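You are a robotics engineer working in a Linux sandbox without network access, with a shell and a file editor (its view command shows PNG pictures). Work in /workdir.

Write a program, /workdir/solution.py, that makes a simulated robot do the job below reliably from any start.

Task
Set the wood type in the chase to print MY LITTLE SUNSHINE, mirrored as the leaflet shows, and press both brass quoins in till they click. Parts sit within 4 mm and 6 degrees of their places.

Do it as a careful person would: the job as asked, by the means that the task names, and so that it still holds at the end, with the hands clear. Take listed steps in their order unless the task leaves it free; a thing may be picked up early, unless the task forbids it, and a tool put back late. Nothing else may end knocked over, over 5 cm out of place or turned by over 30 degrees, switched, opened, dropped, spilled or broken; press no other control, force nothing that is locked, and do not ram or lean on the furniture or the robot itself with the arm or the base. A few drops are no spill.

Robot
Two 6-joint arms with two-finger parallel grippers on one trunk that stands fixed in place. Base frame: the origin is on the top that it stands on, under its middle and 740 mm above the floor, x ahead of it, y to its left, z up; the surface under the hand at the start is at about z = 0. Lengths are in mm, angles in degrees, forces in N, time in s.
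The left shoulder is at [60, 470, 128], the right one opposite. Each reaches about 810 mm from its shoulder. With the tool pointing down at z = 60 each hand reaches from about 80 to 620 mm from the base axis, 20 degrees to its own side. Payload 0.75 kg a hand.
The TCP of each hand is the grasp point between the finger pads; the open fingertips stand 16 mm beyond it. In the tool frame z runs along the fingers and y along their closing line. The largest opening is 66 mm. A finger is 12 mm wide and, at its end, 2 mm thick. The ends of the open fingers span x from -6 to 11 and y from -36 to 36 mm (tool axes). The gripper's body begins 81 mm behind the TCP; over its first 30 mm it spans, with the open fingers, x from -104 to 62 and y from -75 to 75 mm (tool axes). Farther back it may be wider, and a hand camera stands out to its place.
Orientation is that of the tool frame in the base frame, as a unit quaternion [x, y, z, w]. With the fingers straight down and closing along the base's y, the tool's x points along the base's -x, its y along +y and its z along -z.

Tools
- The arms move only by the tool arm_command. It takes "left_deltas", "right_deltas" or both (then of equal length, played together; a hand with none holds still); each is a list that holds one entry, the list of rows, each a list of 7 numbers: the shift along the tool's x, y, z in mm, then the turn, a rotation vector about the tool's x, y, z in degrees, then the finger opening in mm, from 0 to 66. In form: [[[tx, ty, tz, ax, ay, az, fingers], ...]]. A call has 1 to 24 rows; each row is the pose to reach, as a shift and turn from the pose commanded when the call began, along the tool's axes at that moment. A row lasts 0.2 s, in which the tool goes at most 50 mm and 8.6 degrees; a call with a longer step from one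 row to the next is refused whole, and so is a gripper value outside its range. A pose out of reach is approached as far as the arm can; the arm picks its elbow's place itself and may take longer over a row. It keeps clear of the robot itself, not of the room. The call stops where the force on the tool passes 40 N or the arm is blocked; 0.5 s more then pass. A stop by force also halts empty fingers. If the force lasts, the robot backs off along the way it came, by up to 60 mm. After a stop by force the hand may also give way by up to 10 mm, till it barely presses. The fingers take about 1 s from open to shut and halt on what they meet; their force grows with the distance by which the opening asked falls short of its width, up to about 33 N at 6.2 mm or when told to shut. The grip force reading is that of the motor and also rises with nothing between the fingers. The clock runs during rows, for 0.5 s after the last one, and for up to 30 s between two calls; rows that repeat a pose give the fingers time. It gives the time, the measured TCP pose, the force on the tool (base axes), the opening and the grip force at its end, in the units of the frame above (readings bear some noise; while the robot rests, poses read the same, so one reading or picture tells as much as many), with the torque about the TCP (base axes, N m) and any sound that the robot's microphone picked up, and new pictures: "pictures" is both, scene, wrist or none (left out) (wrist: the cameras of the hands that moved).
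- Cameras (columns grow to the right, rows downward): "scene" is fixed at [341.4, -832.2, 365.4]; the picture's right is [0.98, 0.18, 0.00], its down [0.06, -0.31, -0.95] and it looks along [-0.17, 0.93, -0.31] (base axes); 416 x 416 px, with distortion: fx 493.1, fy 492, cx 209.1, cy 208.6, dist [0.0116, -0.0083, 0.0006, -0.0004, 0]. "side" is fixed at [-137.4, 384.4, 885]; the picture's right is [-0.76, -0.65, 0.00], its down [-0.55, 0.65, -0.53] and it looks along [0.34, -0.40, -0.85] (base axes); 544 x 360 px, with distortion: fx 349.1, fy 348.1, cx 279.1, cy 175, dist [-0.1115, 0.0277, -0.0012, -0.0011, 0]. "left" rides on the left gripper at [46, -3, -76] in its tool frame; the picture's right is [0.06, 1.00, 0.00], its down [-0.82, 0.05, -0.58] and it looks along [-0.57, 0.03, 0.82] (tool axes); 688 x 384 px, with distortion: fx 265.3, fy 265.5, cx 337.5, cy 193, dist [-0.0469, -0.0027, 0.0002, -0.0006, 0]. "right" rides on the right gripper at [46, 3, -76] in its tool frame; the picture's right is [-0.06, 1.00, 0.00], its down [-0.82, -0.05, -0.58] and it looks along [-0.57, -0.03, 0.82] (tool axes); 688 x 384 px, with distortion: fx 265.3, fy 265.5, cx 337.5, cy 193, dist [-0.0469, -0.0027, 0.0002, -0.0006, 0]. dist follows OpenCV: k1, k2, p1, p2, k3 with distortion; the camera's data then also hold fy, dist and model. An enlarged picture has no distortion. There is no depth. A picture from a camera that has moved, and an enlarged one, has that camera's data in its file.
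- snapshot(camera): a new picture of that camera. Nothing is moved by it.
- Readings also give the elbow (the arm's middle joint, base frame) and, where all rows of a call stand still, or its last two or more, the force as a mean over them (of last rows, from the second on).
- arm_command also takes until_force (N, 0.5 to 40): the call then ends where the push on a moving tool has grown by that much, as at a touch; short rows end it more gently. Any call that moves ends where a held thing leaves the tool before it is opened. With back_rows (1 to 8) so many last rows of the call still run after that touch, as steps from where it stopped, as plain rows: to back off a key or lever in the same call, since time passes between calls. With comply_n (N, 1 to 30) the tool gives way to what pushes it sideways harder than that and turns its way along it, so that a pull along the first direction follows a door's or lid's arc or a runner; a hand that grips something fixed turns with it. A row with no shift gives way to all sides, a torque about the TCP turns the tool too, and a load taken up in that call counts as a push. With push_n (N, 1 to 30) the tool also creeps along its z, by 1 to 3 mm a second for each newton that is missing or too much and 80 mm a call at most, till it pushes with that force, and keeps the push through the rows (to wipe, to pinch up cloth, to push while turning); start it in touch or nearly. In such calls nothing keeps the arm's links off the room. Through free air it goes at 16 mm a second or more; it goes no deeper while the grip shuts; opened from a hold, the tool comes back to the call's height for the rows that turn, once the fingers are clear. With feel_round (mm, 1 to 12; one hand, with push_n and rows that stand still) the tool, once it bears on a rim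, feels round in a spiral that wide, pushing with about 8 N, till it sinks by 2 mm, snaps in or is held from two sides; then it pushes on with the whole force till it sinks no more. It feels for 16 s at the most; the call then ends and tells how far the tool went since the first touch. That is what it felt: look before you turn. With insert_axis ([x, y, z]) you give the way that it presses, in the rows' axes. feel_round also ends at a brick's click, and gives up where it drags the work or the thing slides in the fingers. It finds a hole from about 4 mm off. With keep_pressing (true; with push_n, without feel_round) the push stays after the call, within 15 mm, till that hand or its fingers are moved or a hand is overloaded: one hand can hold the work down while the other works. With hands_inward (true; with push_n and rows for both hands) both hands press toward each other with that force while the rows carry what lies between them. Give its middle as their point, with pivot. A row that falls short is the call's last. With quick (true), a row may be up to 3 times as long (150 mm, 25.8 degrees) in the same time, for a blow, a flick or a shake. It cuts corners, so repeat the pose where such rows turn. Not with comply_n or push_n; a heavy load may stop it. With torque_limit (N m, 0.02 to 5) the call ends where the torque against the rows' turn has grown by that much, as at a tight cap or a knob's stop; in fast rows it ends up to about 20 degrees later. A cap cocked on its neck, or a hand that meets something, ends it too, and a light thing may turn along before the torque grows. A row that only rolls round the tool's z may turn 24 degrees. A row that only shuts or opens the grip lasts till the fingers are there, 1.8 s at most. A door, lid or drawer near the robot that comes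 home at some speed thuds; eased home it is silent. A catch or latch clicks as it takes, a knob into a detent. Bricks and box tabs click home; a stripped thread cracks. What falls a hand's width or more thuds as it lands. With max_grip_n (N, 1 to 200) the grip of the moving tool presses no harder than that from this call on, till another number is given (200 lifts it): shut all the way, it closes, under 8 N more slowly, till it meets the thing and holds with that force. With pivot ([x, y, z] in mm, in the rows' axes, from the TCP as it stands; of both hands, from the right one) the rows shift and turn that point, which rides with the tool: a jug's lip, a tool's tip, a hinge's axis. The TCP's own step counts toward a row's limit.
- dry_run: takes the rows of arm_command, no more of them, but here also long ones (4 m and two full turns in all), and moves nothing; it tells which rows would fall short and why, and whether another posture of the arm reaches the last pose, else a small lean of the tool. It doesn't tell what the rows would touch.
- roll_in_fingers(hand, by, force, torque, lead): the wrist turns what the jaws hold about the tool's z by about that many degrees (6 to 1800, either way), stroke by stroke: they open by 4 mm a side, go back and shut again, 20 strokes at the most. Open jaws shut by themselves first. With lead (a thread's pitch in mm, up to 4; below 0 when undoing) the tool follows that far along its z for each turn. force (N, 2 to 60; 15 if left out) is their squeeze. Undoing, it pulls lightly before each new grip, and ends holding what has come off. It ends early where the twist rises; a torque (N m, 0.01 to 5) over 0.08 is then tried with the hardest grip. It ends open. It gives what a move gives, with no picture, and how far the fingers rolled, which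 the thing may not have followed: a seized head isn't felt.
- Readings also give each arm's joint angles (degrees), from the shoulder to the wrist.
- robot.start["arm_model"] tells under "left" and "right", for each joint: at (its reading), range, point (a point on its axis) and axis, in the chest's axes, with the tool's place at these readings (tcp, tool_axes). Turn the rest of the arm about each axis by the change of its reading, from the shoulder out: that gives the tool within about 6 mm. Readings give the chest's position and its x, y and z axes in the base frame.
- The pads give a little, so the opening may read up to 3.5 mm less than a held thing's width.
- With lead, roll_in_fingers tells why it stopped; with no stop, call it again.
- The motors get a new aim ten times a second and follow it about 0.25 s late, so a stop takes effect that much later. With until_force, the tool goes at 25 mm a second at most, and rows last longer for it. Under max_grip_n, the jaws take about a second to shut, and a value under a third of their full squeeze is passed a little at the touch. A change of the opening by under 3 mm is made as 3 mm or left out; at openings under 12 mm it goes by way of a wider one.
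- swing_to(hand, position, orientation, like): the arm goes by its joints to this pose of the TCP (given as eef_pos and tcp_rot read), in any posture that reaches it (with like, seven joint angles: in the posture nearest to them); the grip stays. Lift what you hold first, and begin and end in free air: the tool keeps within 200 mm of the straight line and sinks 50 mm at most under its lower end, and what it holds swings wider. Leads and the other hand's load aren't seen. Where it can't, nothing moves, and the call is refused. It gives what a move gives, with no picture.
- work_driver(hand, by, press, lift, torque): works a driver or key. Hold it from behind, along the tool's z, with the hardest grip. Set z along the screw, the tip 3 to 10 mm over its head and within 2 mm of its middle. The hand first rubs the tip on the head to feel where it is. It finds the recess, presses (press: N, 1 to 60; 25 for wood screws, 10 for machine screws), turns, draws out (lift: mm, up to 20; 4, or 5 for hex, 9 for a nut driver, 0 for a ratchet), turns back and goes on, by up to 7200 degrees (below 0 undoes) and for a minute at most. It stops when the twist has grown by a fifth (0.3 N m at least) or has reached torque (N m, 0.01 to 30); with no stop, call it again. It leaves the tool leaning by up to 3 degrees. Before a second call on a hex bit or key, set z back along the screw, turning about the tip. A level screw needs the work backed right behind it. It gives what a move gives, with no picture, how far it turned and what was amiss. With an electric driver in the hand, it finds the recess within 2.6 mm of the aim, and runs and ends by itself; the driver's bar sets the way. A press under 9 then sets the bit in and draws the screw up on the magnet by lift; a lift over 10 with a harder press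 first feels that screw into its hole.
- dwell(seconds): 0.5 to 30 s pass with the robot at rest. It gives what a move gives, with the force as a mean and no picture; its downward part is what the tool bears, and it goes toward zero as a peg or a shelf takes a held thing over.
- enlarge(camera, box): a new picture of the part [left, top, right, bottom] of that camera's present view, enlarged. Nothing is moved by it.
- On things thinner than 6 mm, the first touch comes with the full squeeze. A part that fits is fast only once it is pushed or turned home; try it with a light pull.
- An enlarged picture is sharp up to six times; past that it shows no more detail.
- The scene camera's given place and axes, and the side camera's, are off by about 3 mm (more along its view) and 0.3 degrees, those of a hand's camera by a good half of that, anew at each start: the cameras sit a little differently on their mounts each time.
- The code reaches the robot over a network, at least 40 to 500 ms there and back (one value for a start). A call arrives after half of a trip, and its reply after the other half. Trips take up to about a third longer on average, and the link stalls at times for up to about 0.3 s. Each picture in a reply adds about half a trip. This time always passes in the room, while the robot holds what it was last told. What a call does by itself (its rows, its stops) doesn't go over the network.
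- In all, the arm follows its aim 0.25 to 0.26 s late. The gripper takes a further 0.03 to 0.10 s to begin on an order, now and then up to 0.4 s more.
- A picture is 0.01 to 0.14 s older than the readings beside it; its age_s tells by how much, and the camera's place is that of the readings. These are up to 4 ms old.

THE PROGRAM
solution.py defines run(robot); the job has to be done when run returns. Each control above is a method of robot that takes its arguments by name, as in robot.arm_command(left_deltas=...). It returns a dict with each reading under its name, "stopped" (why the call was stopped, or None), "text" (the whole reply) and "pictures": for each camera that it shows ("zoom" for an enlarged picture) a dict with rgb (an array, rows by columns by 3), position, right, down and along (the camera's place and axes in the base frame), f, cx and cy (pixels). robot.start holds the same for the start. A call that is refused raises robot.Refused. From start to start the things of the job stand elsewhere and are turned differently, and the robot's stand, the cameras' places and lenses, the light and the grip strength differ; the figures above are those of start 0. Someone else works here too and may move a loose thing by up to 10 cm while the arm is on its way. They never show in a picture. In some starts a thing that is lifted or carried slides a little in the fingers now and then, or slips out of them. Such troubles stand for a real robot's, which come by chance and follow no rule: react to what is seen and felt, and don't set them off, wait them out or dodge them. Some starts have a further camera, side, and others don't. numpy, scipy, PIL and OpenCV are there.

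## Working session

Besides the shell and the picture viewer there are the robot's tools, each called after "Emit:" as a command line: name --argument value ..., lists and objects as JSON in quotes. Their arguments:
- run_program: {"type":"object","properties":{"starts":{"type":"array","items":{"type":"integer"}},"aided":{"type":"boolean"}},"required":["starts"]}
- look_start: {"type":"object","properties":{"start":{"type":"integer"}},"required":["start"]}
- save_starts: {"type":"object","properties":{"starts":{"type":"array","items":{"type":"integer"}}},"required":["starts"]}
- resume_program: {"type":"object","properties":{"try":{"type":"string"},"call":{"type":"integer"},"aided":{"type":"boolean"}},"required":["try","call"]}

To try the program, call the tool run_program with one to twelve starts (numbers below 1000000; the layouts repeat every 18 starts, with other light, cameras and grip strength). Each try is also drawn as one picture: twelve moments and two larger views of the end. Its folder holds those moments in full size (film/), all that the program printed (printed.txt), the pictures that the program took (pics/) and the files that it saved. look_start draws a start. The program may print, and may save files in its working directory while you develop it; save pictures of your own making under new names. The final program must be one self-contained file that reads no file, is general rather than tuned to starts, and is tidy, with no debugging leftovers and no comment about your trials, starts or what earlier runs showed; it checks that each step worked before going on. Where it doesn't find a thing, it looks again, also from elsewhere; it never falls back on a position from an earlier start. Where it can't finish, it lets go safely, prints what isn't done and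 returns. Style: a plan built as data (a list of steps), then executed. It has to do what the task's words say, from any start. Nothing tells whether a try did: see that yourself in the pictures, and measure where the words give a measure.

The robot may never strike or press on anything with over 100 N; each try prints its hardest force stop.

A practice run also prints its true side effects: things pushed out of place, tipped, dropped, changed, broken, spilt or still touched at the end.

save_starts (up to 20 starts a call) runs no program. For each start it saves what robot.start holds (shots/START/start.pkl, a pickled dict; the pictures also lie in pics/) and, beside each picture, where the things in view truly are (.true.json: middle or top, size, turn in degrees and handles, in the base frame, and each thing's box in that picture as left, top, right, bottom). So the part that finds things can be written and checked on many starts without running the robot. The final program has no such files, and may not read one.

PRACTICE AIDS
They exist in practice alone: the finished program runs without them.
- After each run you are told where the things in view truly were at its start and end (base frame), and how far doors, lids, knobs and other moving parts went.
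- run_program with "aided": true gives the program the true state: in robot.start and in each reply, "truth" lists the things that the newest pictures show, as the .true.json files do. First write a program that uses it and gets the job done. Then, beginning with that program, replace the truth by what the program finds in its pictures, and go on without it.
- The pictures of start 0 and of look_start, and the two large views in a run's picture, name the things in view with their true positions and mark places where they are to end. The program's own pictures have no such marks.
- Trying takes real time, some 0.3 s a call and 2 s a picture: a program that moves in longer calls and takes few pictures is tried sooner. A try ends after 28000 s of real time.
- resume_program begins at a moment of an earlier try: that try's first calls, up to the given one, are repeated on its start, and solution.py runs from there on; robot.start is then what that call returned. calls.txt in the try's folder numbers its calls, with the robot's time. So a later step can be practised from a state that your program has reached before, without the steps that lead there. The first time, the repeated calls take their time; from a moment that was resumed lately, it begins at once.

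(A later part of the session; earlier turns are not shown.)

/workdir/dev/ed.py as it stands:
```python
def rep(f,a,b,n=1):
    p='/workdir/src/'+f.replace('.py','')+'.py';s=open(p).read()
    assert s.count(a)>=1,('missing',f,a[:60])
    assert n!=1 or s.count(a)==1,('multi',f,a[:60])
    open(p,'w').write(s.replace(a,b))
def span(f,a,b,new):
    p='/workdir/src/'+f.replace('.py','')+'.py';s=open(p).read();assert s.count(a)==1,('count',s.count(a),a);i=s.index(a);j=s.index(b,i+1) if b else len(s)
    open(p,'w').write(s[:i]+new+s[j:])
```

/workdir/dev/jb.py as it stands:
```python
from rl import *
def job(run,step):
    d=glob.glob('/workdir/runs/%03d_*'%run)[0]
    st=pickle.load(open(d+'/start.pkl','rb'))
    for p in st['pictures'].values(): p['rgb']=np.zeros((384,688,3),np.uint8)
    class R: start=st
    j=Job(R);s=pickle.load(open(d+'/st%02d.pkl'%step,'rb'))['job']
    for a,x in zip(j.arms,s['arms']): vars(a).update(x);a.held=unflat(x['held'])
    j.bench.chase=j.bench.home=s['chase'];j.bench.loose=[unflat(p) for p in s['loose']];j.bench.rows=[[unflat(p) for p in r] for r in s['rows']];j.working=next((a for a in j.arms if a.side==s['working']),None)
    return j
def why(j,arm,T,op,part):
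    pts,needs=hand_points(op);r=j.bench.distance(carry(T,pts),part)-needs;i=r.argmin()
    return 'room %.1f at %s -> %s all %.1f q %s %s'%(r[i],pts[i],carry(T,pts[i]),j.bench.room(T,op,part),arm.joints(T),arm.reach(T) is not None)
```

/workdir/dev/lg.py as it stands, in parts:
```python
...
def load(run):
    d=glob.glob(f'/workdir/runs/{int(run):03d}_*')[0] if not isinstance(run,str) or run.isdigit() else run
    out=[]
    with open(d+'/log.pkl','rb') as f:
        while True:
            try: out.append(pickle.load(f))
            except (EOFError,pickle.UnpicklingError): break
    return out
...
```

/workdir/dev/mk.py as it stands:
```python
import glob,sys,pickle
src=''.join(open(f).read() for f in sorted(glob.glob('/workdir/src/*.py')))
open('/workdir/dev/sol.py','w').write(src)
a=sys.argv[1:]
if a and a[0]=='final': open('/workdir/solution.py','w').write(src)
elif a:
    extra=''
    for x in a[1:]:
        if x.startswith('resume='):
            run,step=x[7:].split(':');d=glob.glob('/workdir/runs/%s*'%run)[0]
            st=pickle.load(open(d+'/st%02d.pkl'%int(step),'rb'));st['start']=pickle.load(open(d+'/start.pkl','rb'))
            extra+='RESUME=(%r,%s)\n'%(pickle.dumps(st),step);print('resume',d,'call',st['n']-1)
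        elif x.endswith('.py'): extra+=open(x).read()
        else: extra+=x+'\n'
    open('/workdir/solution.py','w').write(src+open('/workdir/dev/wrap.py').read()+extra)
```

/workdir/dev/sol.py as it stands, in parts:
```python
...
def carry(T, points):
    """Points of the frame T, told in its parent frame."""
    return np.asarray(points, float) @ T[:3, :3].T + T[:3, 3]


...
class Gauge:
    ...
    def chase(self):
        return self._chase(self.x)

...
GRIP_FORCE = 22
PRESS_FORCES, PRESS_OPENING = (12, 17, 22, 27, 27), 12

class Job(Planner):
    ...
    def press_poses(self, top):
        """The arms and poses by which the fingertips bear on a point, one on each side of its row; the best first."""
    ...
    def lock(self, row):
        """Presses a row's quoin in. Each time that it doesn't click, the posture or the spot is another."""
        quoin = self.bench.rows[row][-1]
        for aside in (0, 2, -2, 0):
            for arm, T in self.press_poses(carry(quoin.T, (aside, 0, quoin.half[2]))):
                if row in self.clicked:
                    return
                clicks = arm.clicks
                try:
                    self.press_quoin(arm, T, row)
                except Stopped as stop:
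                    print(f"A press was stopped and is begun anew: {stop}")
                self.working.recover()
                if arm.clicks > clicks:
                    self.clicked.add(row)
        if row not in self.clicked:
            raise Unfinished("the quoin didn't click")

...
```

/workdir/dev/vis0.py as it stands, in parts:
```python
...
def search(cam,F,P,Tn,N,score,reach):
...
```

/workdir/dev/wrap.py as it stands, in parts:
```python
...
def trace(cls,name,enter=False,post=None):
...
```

```bash
cd /workdir/dev; cat > m10.py <<'E'
from jb import *
import sys
def dump(run,a,b):
    d=glob.glob('/workdir/runs/%s*'%run)[0]
    for e in load(d):
        if a<=e['n']<=b and e['name']=='arm_command':
            s='left' if 'left_deltas' in e['kw'] else 'right';r=e['r'];rows=e['kw'][s+'_deltas'][0]
            print(e['n'],r['t'],len(rows),'g',rows[-1][6],e['kw'].get('max_grip_n'),'pos',r[s+'_eef_pos'],'w',r[s+'_grip_width'],'f',r[s+'_finger_force'],r.get('heard'))
dump('026_start61',703,708);dump('026_start61',807,811);dump('026_start61',850,855);dump('026_start61',592-15,592-8)
E
python m10.py; cd ..; sed -n '860,914p' runs/026_start61/trace.txt | grep -E "measure_held|pick|insert|put_down" | cut -c1-170; grep -h "measure_held.*quoin" runs/02[3-6]*/trace.txt | awk '{$1="";$2="";print}' | cut -c14-140 | head -70
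```

```text
703 1217.7 3 g 34.00007809482244 None pos [373.3, -62.9, 34.3] w 34.5 f 0.0 None
704 1218.6 1 g 34.00007809482244 None pos [373.8, -63.0, 34.5] w 34.5 f 0.2 None
705 1220.3 2 g 0.0 22 pos [374.2, -62.9, 34.5] w 21.0 f 19.1 None
706 1221.8 4 g 0.0 None pos [373.6, -61.8, 75.0] w 21.0 f 18.9 None
707 1226.8 23 g 0.0 None pos [279.3, 11.2, 73.8] w 0.0 f 26.4 None
708 1228.9 7 g 0.0 None pos [279.1, 10.2, 117.8] w 0.0 f 26.3 None
807 1433.3 3 g 28.000007260941388 None pos [378.9, -16.3, 29.6] w 27.2 f 0.0 None
808 1434.2 1 g 28.000007260941388 None pos [379.0, -16.4, 29.7] w 27.2 f 0.0 None
809 1435.7 2 g 0.0 22 pos [378.7, -15.9, 30.1] w 15.0 f 21.6 None
810 1438.1 4 g 0.0 None pos [379.4, -16.5, 75.0] w 0.0 f 25.8 None
811 1440.2 7 g 0.0 None pos [380.4, -17.2, 116.8] w 0.0 f 26.1 None
850 1517.3 3 g 34.000025429400125 None pos [436.1, 77.6, 38.8] w 34.5 f 0.0 None
851 1518.2 1 g 34.000025429400125 None pos [435.1, 78.6, 36.9] w 34.5 f 0.1 None
852 1519.7 2 g 0.0 22 pos [434.8, 79.1, 36.8] w 21.0 f 19.6 None
853 1521.2 4 g 0.0 None pos [435.9, 77.1, 76.7] w 21.2 f 0.3 None
854 1522.3 15 g 0.0 None pos [434.7, 76.5, 81.3] w 0.0 f 25.7 None
855 1524.4 7 g 0.0 None pos [435.5, 77.0, 121.6] w 0.0 f 26.4 None
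579 1029.9 3 g 0.0 None pos [223.4, 36.0, 69.3] w 21.0 f 19.5 None
580 1031.6 5 g 0.0 None pos [223.7, 37.3, 52.8] w 21.0 f 19.3 None
581 1034.9 13 g 0.0 None pos [223.0, 36.6, 39.6] w 21.0 f 20.1 None
582 1036.6 5 g 0.0 None pos [223.2, 31.1, 39.5] w 21.0 f 19.2 None
583 1037.5 1 g 0.0 None pos [223.2, 31.3, 39.6] w 21.0 f 19.3 None
584 1038.6 1 g 33.99992091952498 None pos [223.1, 31.1, 39.8] w 34.0 f 0.2 None
 872 1559.0   pick <quoin [421.1 101.4  17.8] tilt90 yaw65 h s0.78 m0.97> <left ax[1. 0. 0.] z[ 0.  -0.8 -0.6] o28 site[429.9  78.5  17. ]>
 882 1577.8   pick -> True  cpu1.0
 882 1577.8   put_down <left ax[1. 0. 0.] z[ 0.  -0.8 -0.6] o28 site[429.9  78.5  17. ]>
 885 1584.6    measure_held left -> None <quoin [ 3.  -0.5 15.9] tilt127 yaw3 h s0.78 m0.00> rot[  1.7 -36.9   0.2] 
 892 1593.4   pick <quoin [427.1  78.2  16.9] tilt0 yaw-148 h s1.00 m0.96> <left ax[-0. -1. -0.] z[ 0.  0. -1.] o34 siteNone>
 900 1607.9   pick -> True  
 900 1607.9   insert <left ax[-0. -1. -0.] z[ 0.  0. -1.] o34 siteNone> 1
 903 1614.7    measure_held left -> None <quoin [ 2.2 -0.3 21.1] tilt179 yaw-90 h s0.81 m0.94> rot[0.5 0.6 0.3] 
d left -> None <quoin [ 3.3 0.2 15.6] tilt90 yaw90 h s0.81 m0.97> rot[ 0.6 -0.3 -0.1]
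d left -> None <quoin [ 3.2 0.2 21.3] tilt137 yaw90 h s0.93 m0.93> rot[ 0.3 -42.8 -0. ]
d left -> None <quoin [ 2.7 0.1 16.8] tilt180 yaw90 h s0.81 m0.91> rot[-0.2 0.3 -0.4]
d right -> None <quoin [ 1. -0.2 17.9] tilt131 yaw89 h s0.88 m0.00> rot[ -1.6 -41.4 -0.5]
d right -> None <quoin [ 2.9 -0.2 20.4] tilt179 yaw-90 h s0.89 m0.95> rot[-1. 0.9 -0.2]
d right -> None <quoin [ 1. 0. 21.3] tilt124 yaw-90 h s0.85 m0.00> rot[ -2. -33.9 0.1]
d left -> None <quoin [ 2.2 0.4 17.4] tilt179 yaw-90 h s0.95 m0.92> rot[0.9 0.8 0.3]
d left -> None <quoin [ 3.3 0.6 11.2] tilt142 yaw90 h s0.37 m0.58> rot[ 0.9 38.3 0.3]
d left -> None <quoin [ 3.3 0.4 18. ] tilt179 yaw-90 h s0.95 m0.94> rot[1.1 0.7 0.1]
d left -> None <quoin [ 3.4 -0.2 18.8] tilt90 yaw-180 h s0.87 m0.00> rot[0.1 1.7 0.4]
d left -> None <quoin [ 3.1 -0.3 14.3] tilt131 yaw-90 h s0.81 m0.00> rot[ -0.1 -41.2 -0.2]
d left -> None <quoin [ 2.5 -0.3 16.4] tilt179 yaw90 h s0.80 m0.85> rot[-0.5 0.1 0.1]
d left -> None <quoin [ 0.7 -0.2 23.9] tilt119 yaw-90 h s0.85 m0.00> rot[ 0.1 -29.4 -0.4]
d left -> None <quoin [ 4.1 -0.2 15.4] tilt179 yaw90 h s0.78 m0.89> rot[-0.4 0.8 -0.2]
d left -> None <quoin [ 0.3 -0.8 19.6] tilt90 yaw180 h s0.96 m0.00> rot[-0.4 19.3 -0.3]
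d left -> None <quoin [ 2.7 -0.7 17.5] tilt131 yaw-91 h s0.98 m0.00> rot[ -1. -40.5 -0.3]
d left -> None <quoin [ 3.3 -1. 21. ] tilt179 yaw90 h s0.77 m0.91> rot[ 0.9 0.1 -0.5]
d left -> None <quoin [ 3.4 -0.7 14.5] tilt90 yaw-0 h s1.00 m0.00> rot[ -0. -20. -0.3]
d left -> None <quoin [ 4.4 -0.7 13.4] tilt90 yaw-0 h s1.00 m0.00> rot[ -0.1 -20. -0.2]
d left -> None <quoin [ 3.4 -0.7 14.3] tilt90 yaw-0 h s1.00 m0.00> rot[ -0. -20.1 -0.3]
d left -> None <quoin [ 4.9 -0.7 16. ] tilt90 yaw-1 h s1.00 m0.00> rot[ 0. -19.6 -0.5]
d left -> None <quoin [ 3.4 -0.7 14.2] tilt90 yaw-1 h s1.00 m0.00> rot[ -0. -20.1 -0.6]
d left -> None <quoin [ 4.2 -0.7 15.7] tilt90 yaw-0 h s1.00 m0.00> rot[ -0.1 -19.8 -0.2]
d left -> None <quoin [ 4.2 -0.7 13.6] tilt90 yaw-1 h s1.00 m0.00> rot[ -0. -21.5 -0.7]
d left -> None <quoin [ 3.6 -0.7 15.2] tilt90 yaw0 h s1.00 m0.00> rot[ -0.1 -19.8 0.1]
d left -> None <quoin [ 4.2 -0.7 14. ] tilt90 yaw-0 h s1.00 m0.00> rot[ -0.1 -20.2 -0.4]
d left -> None <quoin [ 3.1 -0.7 15.2] tilt90 yaw-0 h s1.00 m0.00> rot[ -0.1 -19.8 -0.3]
d left -> None <quoin [ 4.2 -0.7 14.3] tilt90 yaw-0 h s1.00 m0.00> rot[ -0.1 -20. -0.2]
d left -> None <quoin [ 4.1 -0.7 15. ] tilt90 yaw-0 h s1.00 m0.00> rot[ -0.1 -20. -0.2]
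d left -> None <quoin [ 3.4 -0.7 15.1] tilt90 yaw-0 h s1.00 m0.00> rot[ -0. -19.9 -0.3]
d left -> None <quoin [ 3.6 -0.7 14.4] tilt90 yaw-0 h s1.00 m0.00> rot[ -0. -20.1 -0.3]
d left -> None <quoin [ 5.4 -0.7 15.4] tilt90 yaw-0 h s1.00 m0.00> rot[ -0. -19.5 -0.3]
d left -> None <quoin [ 4.4 -0.7 14.1] tilt90 yaw-0 h s1.00 m0.00> rot[ -0.1 -19.8 -0.2]
d right -> None <quoin [ 0. 0.2 21.6] tilt108 yaw-90 h s0.86 m0.00> rot[ 0. -17.9 0. ]
d right -> None <quoin [ 2.9 0.2 18.6] tilt180 yaw-90 h s0.81 m0.92> rot[ 0.3 0.3 -0.2]
d right -> None <quoin [ 0.5 0.3 17.5] tilt90 yaw180 h s1.00 m0.00> rot[ 0.1 -36.7 -0.1]
d left -> None <quoin [ 1.5 0.7 18.2] tilt132 yaw90 h s0.91 m0.00> rot[ 0.3 -41.9 -0. ]
d left -> None <quoin [-1. 0.7 11.8] tilt179 yaw-90 h s0.85 m0.94> rot[ 0.6 -0.2 0.2]
d right -> None <quoin [ 8.5 0.3 25. ] tilt134 yaw-90 h s0.94 m0.95> rot[-0.2 43.5 -0.1]
d left -> None <quoin [ 3.6 1.2 20. ] tilt179 yaw-90 h s0.89 m0.92> rot[ 0.9 1.1 -0. ]
d right -> None <quoin [ 3.3 0.3 17.9] tilt90 yaw-0 h s0.83 m0.00> rot[-0.1 21.3 -0. ]
d right -> None <quoin [ 2.2 0.2 17.2] tilt132 yaw-90 h s0.90 m0.00> rot[ 0.4 -41.9 0. ]
d left -> None <quoin [ 2.9 1.1 20.1] tilt178 yaw-90 h s0.96 m0.95> rot[1.4 0.8 0.3]
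d left -> None <quoin [ 1.6 0.3 20.7] tilt137 yaw-90 h s0.93 m0.93> rot[ 1. -42.8 -0.2]
d left -> None <quoin [ 2.5 0.1 20. ] tilt180 yaw90 h s0.83 m0.91> rot[0.3 0.2 0.2]
d right -> None <quoin [ 3.9 0.4 15.4] tilt139 yaw-90 h s0.62 m0.18> rot[-0.2 41. -0.1]
d left -> None <quoin [ 1.8 0.2 17.6] tilt179 yaw-90 h s0.86 m0.94> rot[ 1. -0.2 0.2]
d left -> None <quoin [ 3.6 -0.6 19.2] tilt90 yaw-180 h s0.93 m0.00> rot[-0.1 20.4 0.1]
d left -> None <quoin [ 1.6 -0.6 18.1] tilt131 yaw-90 h s0.86 m0.00> rot[ -0.6 -40.9 -0.2]
d left -> None <quoin [ 4.3 -0.4 19.7] tilt179 yaw-90 h s0.98 m0.92> rot[-1.2 0.3 -0.2]
d left -> None <quoin [ 2.5 -0.5 18.8] tilt90 yaw180 h s0.80 m0.00> rot[-0.5 20.9 -0.1]
d right -> None <quoin [ 2.9 -0.6 18.4] tilt131 yaw90 h s0.90 m0.00> rot[ -0.2 -41.1 0. ]
d left -> None <quoin [ 5.7 -0.7 21. ] tilt179 yaw-91 h s0.98 m0.94> rot[-0.4 0.8 -0.7]
d left -> None <quoin [ 2. 0.7 21.7] tilt138 yaw90 h s0.95 m0.95> rot[ 1.4 -42.2 -0.4]
d left -> None <quoin [ 3.5 0.7 18.8] tilt179 yaw90 h s0.82 m0.91> rot[-0.1 0.5 0. ]
d left -> None <quoin [-2.5 0.7 25. ] tilt111 yaw90 h s0.87 m0.00> rot[ -0.2 -20.9 0.2]
d left -> None <quoin [ 2.9 1. 24.2] tilt178 yaw90 h s0.78 m0.85> rot[-1.5 1.3 0.2]
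d left -> None <quoin [ 7.2 0.8 20. ] tilt178 yaw-90 h s0.95 m0.94> rot[1.5 1.1 0.2]
d right -> None <quoin [-2.2 0.5 19.6] tilt137 yaw89 h s0.94 m0.93> rot[ -0.8 -43.2 -0.5]
d left -> None <quoin [ 1.6 0.4 18.7] tilt179 yaw90 h s0.79 m0.91> rot[ 0.5 0.2 -0. ]
d right -> None <quoin [ 2.2 0.5 19.6] tilt110 yaw90 h s0.86 m0.98> rot[-0.1 19.7 -0.3]
d right -> None <quoin [-4.2 0.5 18.9] tilt133 yaw-90 h s0.86 m0.00> rot[ 0.1 -42.5 -0.1]
d right -> None <quoin [ 4. 0.6 22.3] tilt179 yaw-90 h s0.83 m0.93> rot[-0.5 0.3 0.2]
d right -> None <quoin [ 0.8 0.1 19.6] tilt138 yaw90 h s0.94 m0.93> rot[ -0.2 -42.5 -0.2]
d left -> None <quoin [ 3.6 0.1 20. ] tilt180 yaw90 h s0.81 m0.89> rot[-0.1 0.4 -0.1]
d left -> None <quoin [ 4.5 0.1 17.8] tilt69 yaw-90 h s0.86 m0.00> rot[ 0.7 21.3 0.2]
d right -> None <quoin [ 3.2 0.1 18.7] tilt130 yaw-90 h s0.81 m0.00> rot[ 0.6 -40.1 0.2]
d left -> None <quoin [ 3.7 0.1 19.9] tilt178 yaw-90 h s0.84 m0.95> rot[ 1.2 1. -0.1]
d left -> None <quoin [ 3.1 0.6 20.3] tilt89 yaw-180 h s0.90 m0.00> rot[ 0.8 21.2 0. ]
d right -> None <quoin [-0.3 -0.2 19.9] tilt133 yaw-90 h s0.89 m0.00> rot[ 0.3 -42.5 -0.5]
```

```bash
cd /workdir/dev; cat > m11.py <<'E'
import glob,re,sys,numpy as np
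for d in sorted(glob.glob('/workdir/runs/%s*'%sys.argv[1])):
    out=[];snap=False;cur=None
    for l in open(d+'/trace.txt'):
        if re.search(r' lock \d',l): out.append('|')
        if 'heard: snap' in l: snap=True
        m=re.search(r'see_in_row (\w+) \d 9',l)
        if m: side=m[1][0]
        m=re.search(r'press (\d+) \[([^\]]*)\] -> None tip\[([^\]]*)\]',l)
        if m:
            o=np.array(m[3].split(),float)-np.array(m[2].split(),float)
            cur='%s%s(%.1f,%.1f,%.1f)%s'%(side,m[1],*o,'*' if snap else '');snap=False
        if 'recover' in l and '|' in out:
            out.append(cur or ('glide*' if snap else '-'));cur=None;snap=False
    print(d[-11:],*out)
E
python m11.py '02[3-6]'
```

```text
023_start37 | r17(0.4,-0.4,0.2)* | r12(-0.6,0.1,-0.9)*
023_start41 | l17(-0.6,-0.2,-2.3)* | l22(0.3,0.0,-2.2)*
023_start49 | l27(0.3,-1.3,-2.6) r17(0.5,1.6,-1.4)* | r12(0.0,1.2,-1.5)*
023_start53
024_start42 | l12(-0.4,0.8,-2.0)* | l27(0.4,-1.2,-0.7)
024_start46 | l17(-0.9,0.8,-1.9)* | l12(-0.6,0.5,-1.3)*
024_start51 | l17(-0.5,-0.1,-0.8)* | l27(1.1,-1.2,-1.3)
024_start53 | l12(0.1,-0.4,-1.7)* | l12(-0.3,-0.7,-0.8)*
025_start54 | l12(-0.1,0.8,-0.8)* | l17(-0.6,-0.1,-1.1)*
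025_start56 | r22(-0.1,0.4,-0.7)* | r17(0.0,0.1,-1.2)*
025_start62 | l17(0.6,-0.6,-2.1)* | l22(-0.2,-0.1,-2.1)*
025_start63 | glide* | l22(0.0,0.1,-0.9)*
025_start65 | l27(0.4,-2.1,-1.1) glide* | l12(0.0,0.3,-0.4)*
025_start66 | l12(-0.2,0.1,-2.5)* | l12(0.1,0.7,-1.4)*
026_start57 | l12(-0.2,0.4,-2.4)* | l12(-0.3,0.7,-2.3)*
026_start58 | r22(0.6,0.7,-1.5)* | r17(0.1,0.1,-1.7)*
026_start61 | l27(0.4,-2.6,-2.3) l12(-0.4,0.8,-1.7)* | l17(0.8,-0.2,-1.8)*
026_start68 | l22(0.4,0.0,-1.6)* | l17(-0.1,-0.8,-1.3)*
```

```bash
cd /workdir/dev; cat > e7.py <<'E'
from ed import *
rep('i_job','(12, 17, 22, 27, 27), 12','(12, 17, 22, 27), 12')
rep('i_job','''        """Presses a row's quoin in. Each time that it doesn't click, the posture or the spot is another."""
        quoin = self.bench.rows[row][-1]
        for aside in (0, 2, -2, 0):
            for arm, T in self.press_poses(carry(quoin.T, (aside, 0, quoin.half[2]))):
''','''        """Presses a row's quoin in, clear of the taller type. Each new try has another posture or another spot."""
        quoin = self.bench.rows[row][-1]
        for aside in (1.5, 3, 0, 1.5):
            for arm, T in self.press_poses(carry(quoin.T, Z * quoin.half[2]) + aside * self.bench.chase[:3, 1]):
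''')
E
python e7.py; cd ..; python dev/mk.py dev; awk 'length>120' dev/sol.py; cat src/d_parts.py
```

```text
# ======================================================================================
# Parts: boxes with dark marks on one face. A part's frame has its origin in the middle of
# the body, x along its width, y toward the top of the letter and z out of the face.
# ======================================================================================

TONE_WEIGHTS = np.array([1, 2.5, 1.5], np.float32)
EDGE_ALONG = np.repeat(np.eye(3), 4, 0)
EDGE_FACES = np.array([[s * np.roll(e, 1), t * np.roll(e, 2)]
                       for e in np.eye(3) for s in (-1, 1) for t in (-1, 1)])
CUBE_TURNS = Rotation.create_group("O").as_matrix().round()
CORNERS = np.array(list(itertools.product((-1, 1), repeat=3)))

# How marks show on a material: the mix of colours and of tones in which they are darker than the bare
# face, over how many mm reflections change its brightness, and how far its edges are rounded off.
Finish = namedtuple("Finish", "colours tones sheen bevel")
WOOD = Finish(np.float32([1, 0, -0.7]), np.float32([0.5, 1.5, 1.5]), None, 0.14)
BRASS = Finish(np.float32([0, 1, 0]), np.float32([1, 0, 0]), 1.2, 0.28)
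LEAST_MATCH = 0.8


class Kind:
    """The shape of one kind of part."""

    def __init__(self, name, width, height, relief, marks):
        self.name, self.relief = name, relief
        self.finish = BRASS if name == "quoin" else WOOD
        self.half = np.array([width, PART_LENGTH, height]) / 2
        self.marks = [np.array([corner.split(",") for corner in ring.split()], float) / 10
                      for ring in marks.split(";") if ring]

    def template(self, eye=Z):
        """The face at two pixels per mm, bright where it looks bare from the eye (in the part's frame)."""
        wide, long = np.int32(2 * self.half[:2] - (2 if self.relief else 5))
        image = np.full(((2 * long + 1) * 4, (2 * wide + 1) * 4), 255, np.uint8)
        middle = (np.array(image.shape[::-1]) - 1) / 2
        for height in np.linspace(0, self.relief, 4):
            shift = -height * eye[:2] / eye[2]
            cv2.fillPoly(image, [np.int32(np.round((ring + shift) * 8 + middle)) for ring in self.marks], 0)
        image = cv2.resize(image, None, fx=0.25, fy=0.25, interpolation=cv2.INTER_AREA).astype(np.float32)
        return cv2.GaussianBlur(image, (0, 0), 0.7)

    @cached_property
    def symmetric(self):
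        """Whether half a turn leaves it looking the same."""
        return abs(self.template() - self.template()[::-1, ::-1]).mean() < 10

    @cached_property
    def mark_outline(self):
        """Points on the foot of the marks' edges, with tangents and outward directions."""
        rows = []
        for ring in self.marks:
            for a, b in zip(ring, np.roll(ring, -1, 0)):
                length = np.linalg.norm(b - a)
                along, count = np.r_[(b - a) / length, 0], int(length / 2.2)
                for t in (np.arange(count) + 0.5) / max(count, 1):
                    point = np.r_[a + t * (b - a), self.half[2]]
                    rows.append((point, along, np.cross(along, Z)))
        return [np.array(column) for column in zip(*rows)]


KINDS = {name: Kind(name, *shape) for name, shape in SHAPES.items()}

# What a picture shows of a part. Kind is None where no marks were read. Share tells how much of the
# box's outline was found, match how well the marks agree.
Part = namedtuple("Part", "kind T half share match")


def facing(half, eye):
    """How squarely the two faces beside each edge of a box look at the eye (in the box's frame)."""
    reach = np.einsum("efj,...j->...ef", EDGE_FACES, eye) - np.einsum("efj,...j->...ef", abs(EDGE_FACES), half)
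    return reach / np.linalg.norm(eye, axis=-1)[..., None, None]


def edge_maps(view, middle, size, directions=24):
    """For each direction, how surely an edge runs that way: maps around a point, two pixels per mm."""
    step = view.scale(middle) / 2
    offsets = np.arange(-size, size + 1) * step
    pixels = view.project(middle) + np.stack(np.meshgrid(offsets, offsets), -1)
    tones = sample(cv2.GaussianBlur(view.tones, (0, 0), 0.55 * step), pixels) * TONE_WEIGHTS
    gx, gy = cv2.Sobel(tones, -1, 1, 0, scale=1 / 8), cv2.Sobel(tones, -1, 0, 1, scale=1 / 8)
    rays = np.dstack([(pixels - view.centre) / view.f, np.ones(pixels.shape[:2])])
    inside = view.shows(carry(view.T, rays * (carry(inv(view.T), middle)[2] + 12)), 0)
    u, v = np.meshgrid(np.arange(-6, 7), np.arange(-6, 7))

    def stroke(c, s, length, beside=0.0):
        kernel = np.exp(-0.5 * ((u * c + v * s) / length) ** 2 - 2 * (v * c - u * s - beside) ** 2)
        return (kernel / kernel.sum()).astype(np.float32)

    maps = []
    for turn in np.arange(directions, dtype=np.float32) * np.pi / directions:
        c, s = np.cos(turn), np.sin(turn)
        across = np.linalg.norm(cv2.filter2D(gy * c - gx * s, -1, stroke(c, s, 3)), axis=2)
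        along = cv2.filter2D(np.linalg.norm(gx * c + gy * s, axis=2), -1, stroke(c, s, 3))
        flanks = cv2.filter2D(across, -1, (stroke(c, s, 0.6, -2.2) + stroke(c, s, 0.6, 2.2)) / 2)
        ridge = np.maximum(across - flanks, 0) ** 2
        sure = ridge / (ridge + (0.003 + 0.7 * along) ** 2) * inside
        maps.append(cv2.GaussianBlur(np.maximum(sure, 0.8 * cv2.dilate(sure, None)), (0, 0), 0.5))
    return (np.array(maps) * 255).astype(np.uint8), step


def search_boxes(view, middle, reach, boxes, keep=4):
    """Slides boxes (axes, half sizes, height of the middle) over a picture. Gives the best distinct ones."""
    axes, halves, heights = (np.array(column, float) for column in zip(*boxes))
    slack, size = int(2 * reach), int(2 * reach) + 52
    maps, step = edge_maps(view, middle, size)
    windows = sliding_window_view(maps, (2 * slack + 1,) * 2, axis=(1, 2))
    pixel, ray = view.project(middle), middle - view.eye
    places = view.eye + ray * ((heights - view.eye[2]) / ray[2])[:, None]
    faces = facing(halves, np.einsum("nij,ni->nj", axes, view.eye - places))
    centres, along = EDGE_FACES.sum(1) * (halves[:, None] - WOOD.bevel), EDGE_ALONG * halves[:, None]
    ends = np.einsum("nij,nekj->neki", axes, np.stack([centres - along, centres + along], 2))
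    ends = (view.project(places[:, None, None] + ends) - pixel) / step + size - slack
    run = ends[:, :, 1] - ends[:, :, 0]
    plain = np.where(faces.min(-1) > 0, np.minimum(faces.min(-1) / 0.1, 1), faces.max(-1) > 0)
    weights = (np.linalg.norm(run, axis=-1) * plain).astype(np.float32)
    weights /= 765 * (weights.sum(1, keepdims=True) + 50)
    way = np.round(np.arctan2(run[..., 1], run[..., 0]) / np.pi * len(maps)).astype(int) % len(maps)
    spots = np.round(ends[:, :, :1] + run[:, :, None] * [[0.2], [0.5], [0.8]]).astype(int).clip(0, 104)
    best, where = np.zeros(len(axes)), np.zeros(len(axes), int)
    for first in range(0, len(axes), 60):
        some = slice(first, first + 60)
        sure = windows[way[some, :, None], spots[some, ..., 1], spots[some, ..., 0]].sum(2, dtype=np.uint16)
        scores = (weights[some, None] @ sure.reshape(len(sure), 12, -1).astype(np.float32))[:, 0]
        best[some], where[some] = scores.max(1), scores.argmax(1)
    found = []
    for i in np.argsort(-best)[:150]:
        shift = (np.array(divmod(where[i], 2 * slack + 1))[::-1] - slack) * step
        T = pose(view.on_level(pixel + shift, heights[i]), axes[i])
        corners = view.project(carry(T, CORNERS * halves[i])) / (2 * step)
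        if all(np.linalg.norm(corners[:, None] - other, axis=-1).min(1).max() > 2.5 for *_, other in found):
            found.append((best[i], T, halves[i], corners))
            if len(found) == keep:
                break
    return [box[:3] for box in found]


def resting_boxes(levels, widths, tilts=(0,)):
    """Boxes of these widths in every way that they can stand, lie or lean on these levels."""
    boxes = []
    for tilt in tilts:
        for lean in range(0, 360, 30) if tilt else [0]:
            for yaw in range(0, 180, 6 if tilt else 4):
                R = rot(rot(Z * lean) @ X * tilt) @ rot(Z * yaw)
                for width in widths:
                    for half in ([width / 2, 11, 10.6], [10.5, 11, width / 2]):
                        boxes += [(R, half, level + abs(R[2]) @ half) for level in levels]
    return boxes


def box_outline(half, eye):
    """Points on the edges of a box that stand out as seen from the eye, in half sizes."""
    rows = []
    for along, faces, seen in zip(EDGE_ALONG, EDGE_FACES, facing(half, eye)):
        if seen.max() > 0 and not 0 < seen.min() < 0.1:
            for t in np.linspace(-1, 1, 9) * (1 - 1.5 / (along @ half)):
                rows.append((faces.sum(0) + along * t, along, faces.sum(0)))
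    return [np.array(column) for column in zip(*rows)]


def fit_part(view, guess, half, spread, kind=None, reaches=(1.5, 1, 0.8)):
    """Fits the edges of a box, and of its marks if the kind is known. Else its size is fitted too."""
    x, finish = np.zeros(9), kind.finish if kind else WOOD
    spread = np.r_[spread, [1e-3 if kind else 1.0] * 3]
    for reach in reaches:
        T = guess @ screw(x)
        eye, R = carry(inv(T), view.eye), T[:3, :3]
        points, tangents, outward = box_outline(half + x[6:], eye)
        bevel, marks = finish.bevel * outward, np.zeros(len(points), bool)
        if kind and kind.marks and unit(eye - Z * half[2])[2] > 0.3:
            more = kind.mark_outline
            on_top = (more[2] @ eye < 0)[:, None] * Z * kind.relief
            points, tangents, outward, bevel, marks = (np.concatenate(pair) for pair in zip(
                (points, tangents, outward, bevel, marks),
                ((more[0] + on_top) / half, more[1], more[2], 0 * more[2], np.ones(len(more[0]), bool))))
        seen = view.shows(carry(T, points * half), 0.004)
        if seen.sum() < 20:
            return None
        points, bevel, marks = points[seen], bevel[seen], marks[seen]

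        def placed(x):
            return carry(guess @ screw(x), points * (half + x[6:]) - bevel)

        def strength(change):
            return np.where(marks[:, None], change @ finish.tones, np.linalg.norm(change * TONE_WEIGHTS, axis=-1))

        found, across, score = find_edges(view, placed(x), tangents[seen] @ R.T, outward[seen] @ R.T, reach, strength)
        scale = view.scale(T[:3, 3])

        def misfit(x):
            return ((view.project(placed(x)) - found) * across).sum(1)

        x, _ = adjust(misfit, x, spread, np.clip(score / 0.015, 0, 1) ** 2, max(0.2 * reach * scale, 0.4))
    good = (np.abs(misfit(x)) < max(0.8, 0.25 * scale)) & (score > 0.008)
    T = guess @ screw(x)
    match = match_face(view, T, kind, 1)[0] if kind else 0.0
    return Part(kind, T, half + x[6:], good[~marks].sum() / max((~marks).sum(), 25), match)


def best_fit(view, guesses, part, spread):
    """The best of the fits of such a part that begin at these poses, or None."""
    fits = [fit_part(view, T, part.half, spread, part.kind) for T in guesses]
    return max(filter(None, fits), key=lambda fit: fit.share + 2 * fit.match, default=None)


def match_face(view, T, kind, slack):
    """How well the picture shows a kind's marks at the pose T, shifted by up to slack half mm; and the shift."""
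    face = carry(T, Z * kind.half[2])
    eye = unit(view.eye - face) @ T[:3, :3]
    if not kind.marks or eye[2] < 0.3:
        return 0.0, np.zeros(3)
    template = kind.template(eye)
    xs, ys = (np.arange(-(n // 2) - slack, n // 2 + slack + 1) / 2 for n in template.shape[::-1])
    points = face + grid(xs, ys, 0).transpose(1, 0, 2) @ T[:3, :3].T
    bare = cv2.GaussianBlur(sample(view.smooth, view.project(points)) @ kind.finish.colours, (0, 0), 0.6)
    if kind.finish.sheen:
        blur = 2 * kind.finish.sheen
        bare, template = (image / (cv2.GaussianBlur(image, (0, 0), blur) + 1) for image in (bare, template))
    if bare.std() < (0.02 if kind.finish.sheen else 0.07) * bare.mean():
        return 0.0, np.zeros(3)
    match = cv2.matchTemplate(bare, template, cv2.TM_CCOEFF_NORMED)
    row, column = np.unravel_index(match.argmax(), match.shape)
    return float(match.max()), np.array([column - slack, row - slack, 0]) / 2


def name_box(view, box):
    """The part that a fitted box is, if the picture shows its marks."""
    guesses = []
    for turn in CUBE_TURNS:
        for kind in KINDS.values():
            if np.abs(abs(turn.T) @ box.half - kind.half).max() < 1.8:
                T = box.T @ pose(R=turn)
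                T = T @ pose(Z * (abs(turn[:, 2]) @ box.half - kind.half[2]))
                match, shift = match_face(view, T, kind, 3)
                guesses.append((match, T @ pose(shift), kind))
    guesses.sort(key=lambda guess: -guess[0])
    parts = [fit_part(view, T, kind.half, (3, 3, 3, 4, 4, 4), kind) for match, T, kind in guesses[:2] if match > 0.5]
    parts = [part for part in parts if part and part.match > LEAST_MATCH]
    return max(parts, key=lambda part: part.match, default=None)


def upward(T):
    """The axis of a frame that is nearest to straight up, in that frame."""
    axis = abs(T[2, :3]).argmax()
    return np.eye(3)[axis] * np.sign(T[2, axis])


def leans(T):
    return angle(T[:3, :3] @ upward(T), Z) > 6


def merit(part):
    """How well a named part explains a picture. One that leans has to do so a little better."""
    return part.share + 2 * part.match - 0.1 * leans(part.T)


def search_leans(view, part, levels):
    """A named part fitted anew, leaning in all ways about the middle of its face."""
    face, R, guesses = carry(part.T, Z * part.half[2]), part.T[:3, :3], []
    for x, y in itertools.product(range(-30, 31, 5), repeat=2):
        axes = R @ rot(np.array([x, y, 0.0]))
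        guesses += [(axes, part.half, level + abs(axes[2]) @ part.half) for level in levels]
    found = search_boxes(view, face - R @ Z * part.half[2], 8, guesses, 5)
    fits = [fit_part(view, T, part.half, (1, 1, 1, 3, 3, 3), part.kind) for _, T, _ in found]
    return max(filter(None, [part] + fits), key=merit)


def read_part(view, middle, reach, levels):
    """The part near a point, named if its marks show; None if no box is there."""
    best, least, doubtful = None, 0.7, []
    for widths, tilts in (((12, 14, 16, 18, 20), (0,)), ((13, 16, 19), (13, 26, 39))):
        found = search_boxes(view, middle, reach, resting_boxes(levels, widths, tilts))
        for score, T, half in found:
            box = score > max(0.45, found[0][0] - 0.08) and fit_part(view, T, half, (2, 2, 2, 3, 3, 4))
            if box:
                named = name_box(view, box)
                if named and named.share > 0.75 and merit(named) > 2.65 and not leans(named.T):
                    return named
                if named and named.share > 0.55 and named.share + 2 * named.match > 2.4:
                    doubtful.append(named)
                if box.share > least:
                    best, least = box, box.share
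        if found[0][0] < 0.42 or (least > 0.85 and not doubtful):
            break
        least += 0.1
    doubtful = {part.kind: part for part in sorted(doubtful, key=merit)}
    return max((search_leans(view, part, levels) for part in doubtful.values()), key=merit, default=best)


def same_box(known, box):
    """A known box at the pose of a new one, if that has its size and lies about as it did."""
    turn = max(CUBE_TURNS, key=lambda turn: np.trace(known.T[:3, :3].T @ box.T[:3, :3] @ turn))
    T, half = box.T @ pose(R=turn), abs(turn.T) @ box.half
    if (apart(known.T, T) > (9, 20)).any() or abs(half - known.half).max() > 1.3:
        return None
    return box._replace(T=T, half=(half + known.half) / 2)


def same_part(view, known, reach):
    """A named part found anew near its pose, unless its face shows without its marks."""
    boxes = [(rot(Z * yaw) @ known.T[:3, :3], known.half, known.T[2, 3]) for yaw in range(-18, 19, 3)]
    guesses = [T for score, T, _ in search_boxes(view, known.T[:3, 3], reach, boxes, 3) if score > 0.42]
    part = best_fit(view, guesses, known, (2, 2, 2, 2, 2, 2))
    return None if part is None or (known.kind.marks and is_bare(view, part, part.T[:3, 2])) else part


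def stands_up_to(known, new):
    """Whether a known part explains a picture about as well as a new reading. Seen aslant, letters look alike."""
    if new is None:
        return known.share > 0.66
    return known.share > max(0.66, new.share - 0.25) and (new.kind is None or known.match > new.match - 0.04)


def same_shape(box, kind):
    """The box as a part of that kind with its face as high as can be, if the sizes agree."""
    errors = [abs(abs(turn.T) @ box.half - kind.half).max() - 0.25 * (box.T[2, :3] @ turn[:, 2]) for turn in CUBE_TURNS]
    if min(errors) < 1:
        return box._replace(kind=kind, T=box.T @ pose(R=CUBE_TURNS[np.argmin(errors)]), half=kind.half)
    return None


def is_bare(view, box, side):
    """Whether the picture shows the face of a box that looks toward side well, and without marks."""
    turn = max(CUBE_TURNS, key=lambda turn: side @ box.T[:3, :3] @ turn[:, 2])
    T, half = box.T @ pose(R=turn), abs(turn.T) @ box.half
    points = carry(T, grid(*(np.linspace(-1, 1, 21) * (h - 2.5) for h in half[:2]), half[2]))
    seen = view.shows(points)
    if unit(view.eye - points[10, 10]) @ T[:3, 2] < 0.33 or seen.mean() < 0.7:
        return False
    for finish in (WOOD, BRASS):
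        bare = sample(view.smooth, view.project(points)) @ finish.colours
        dark = cv2.morphologyEx(bare, cv2.MORPH_BLACKHAT, np.ones((13, 13)))
        if np.percentile(dark[seen], 90) > 0.2 * np.median((bare + dark)[seen]):
            return False
    return True
```

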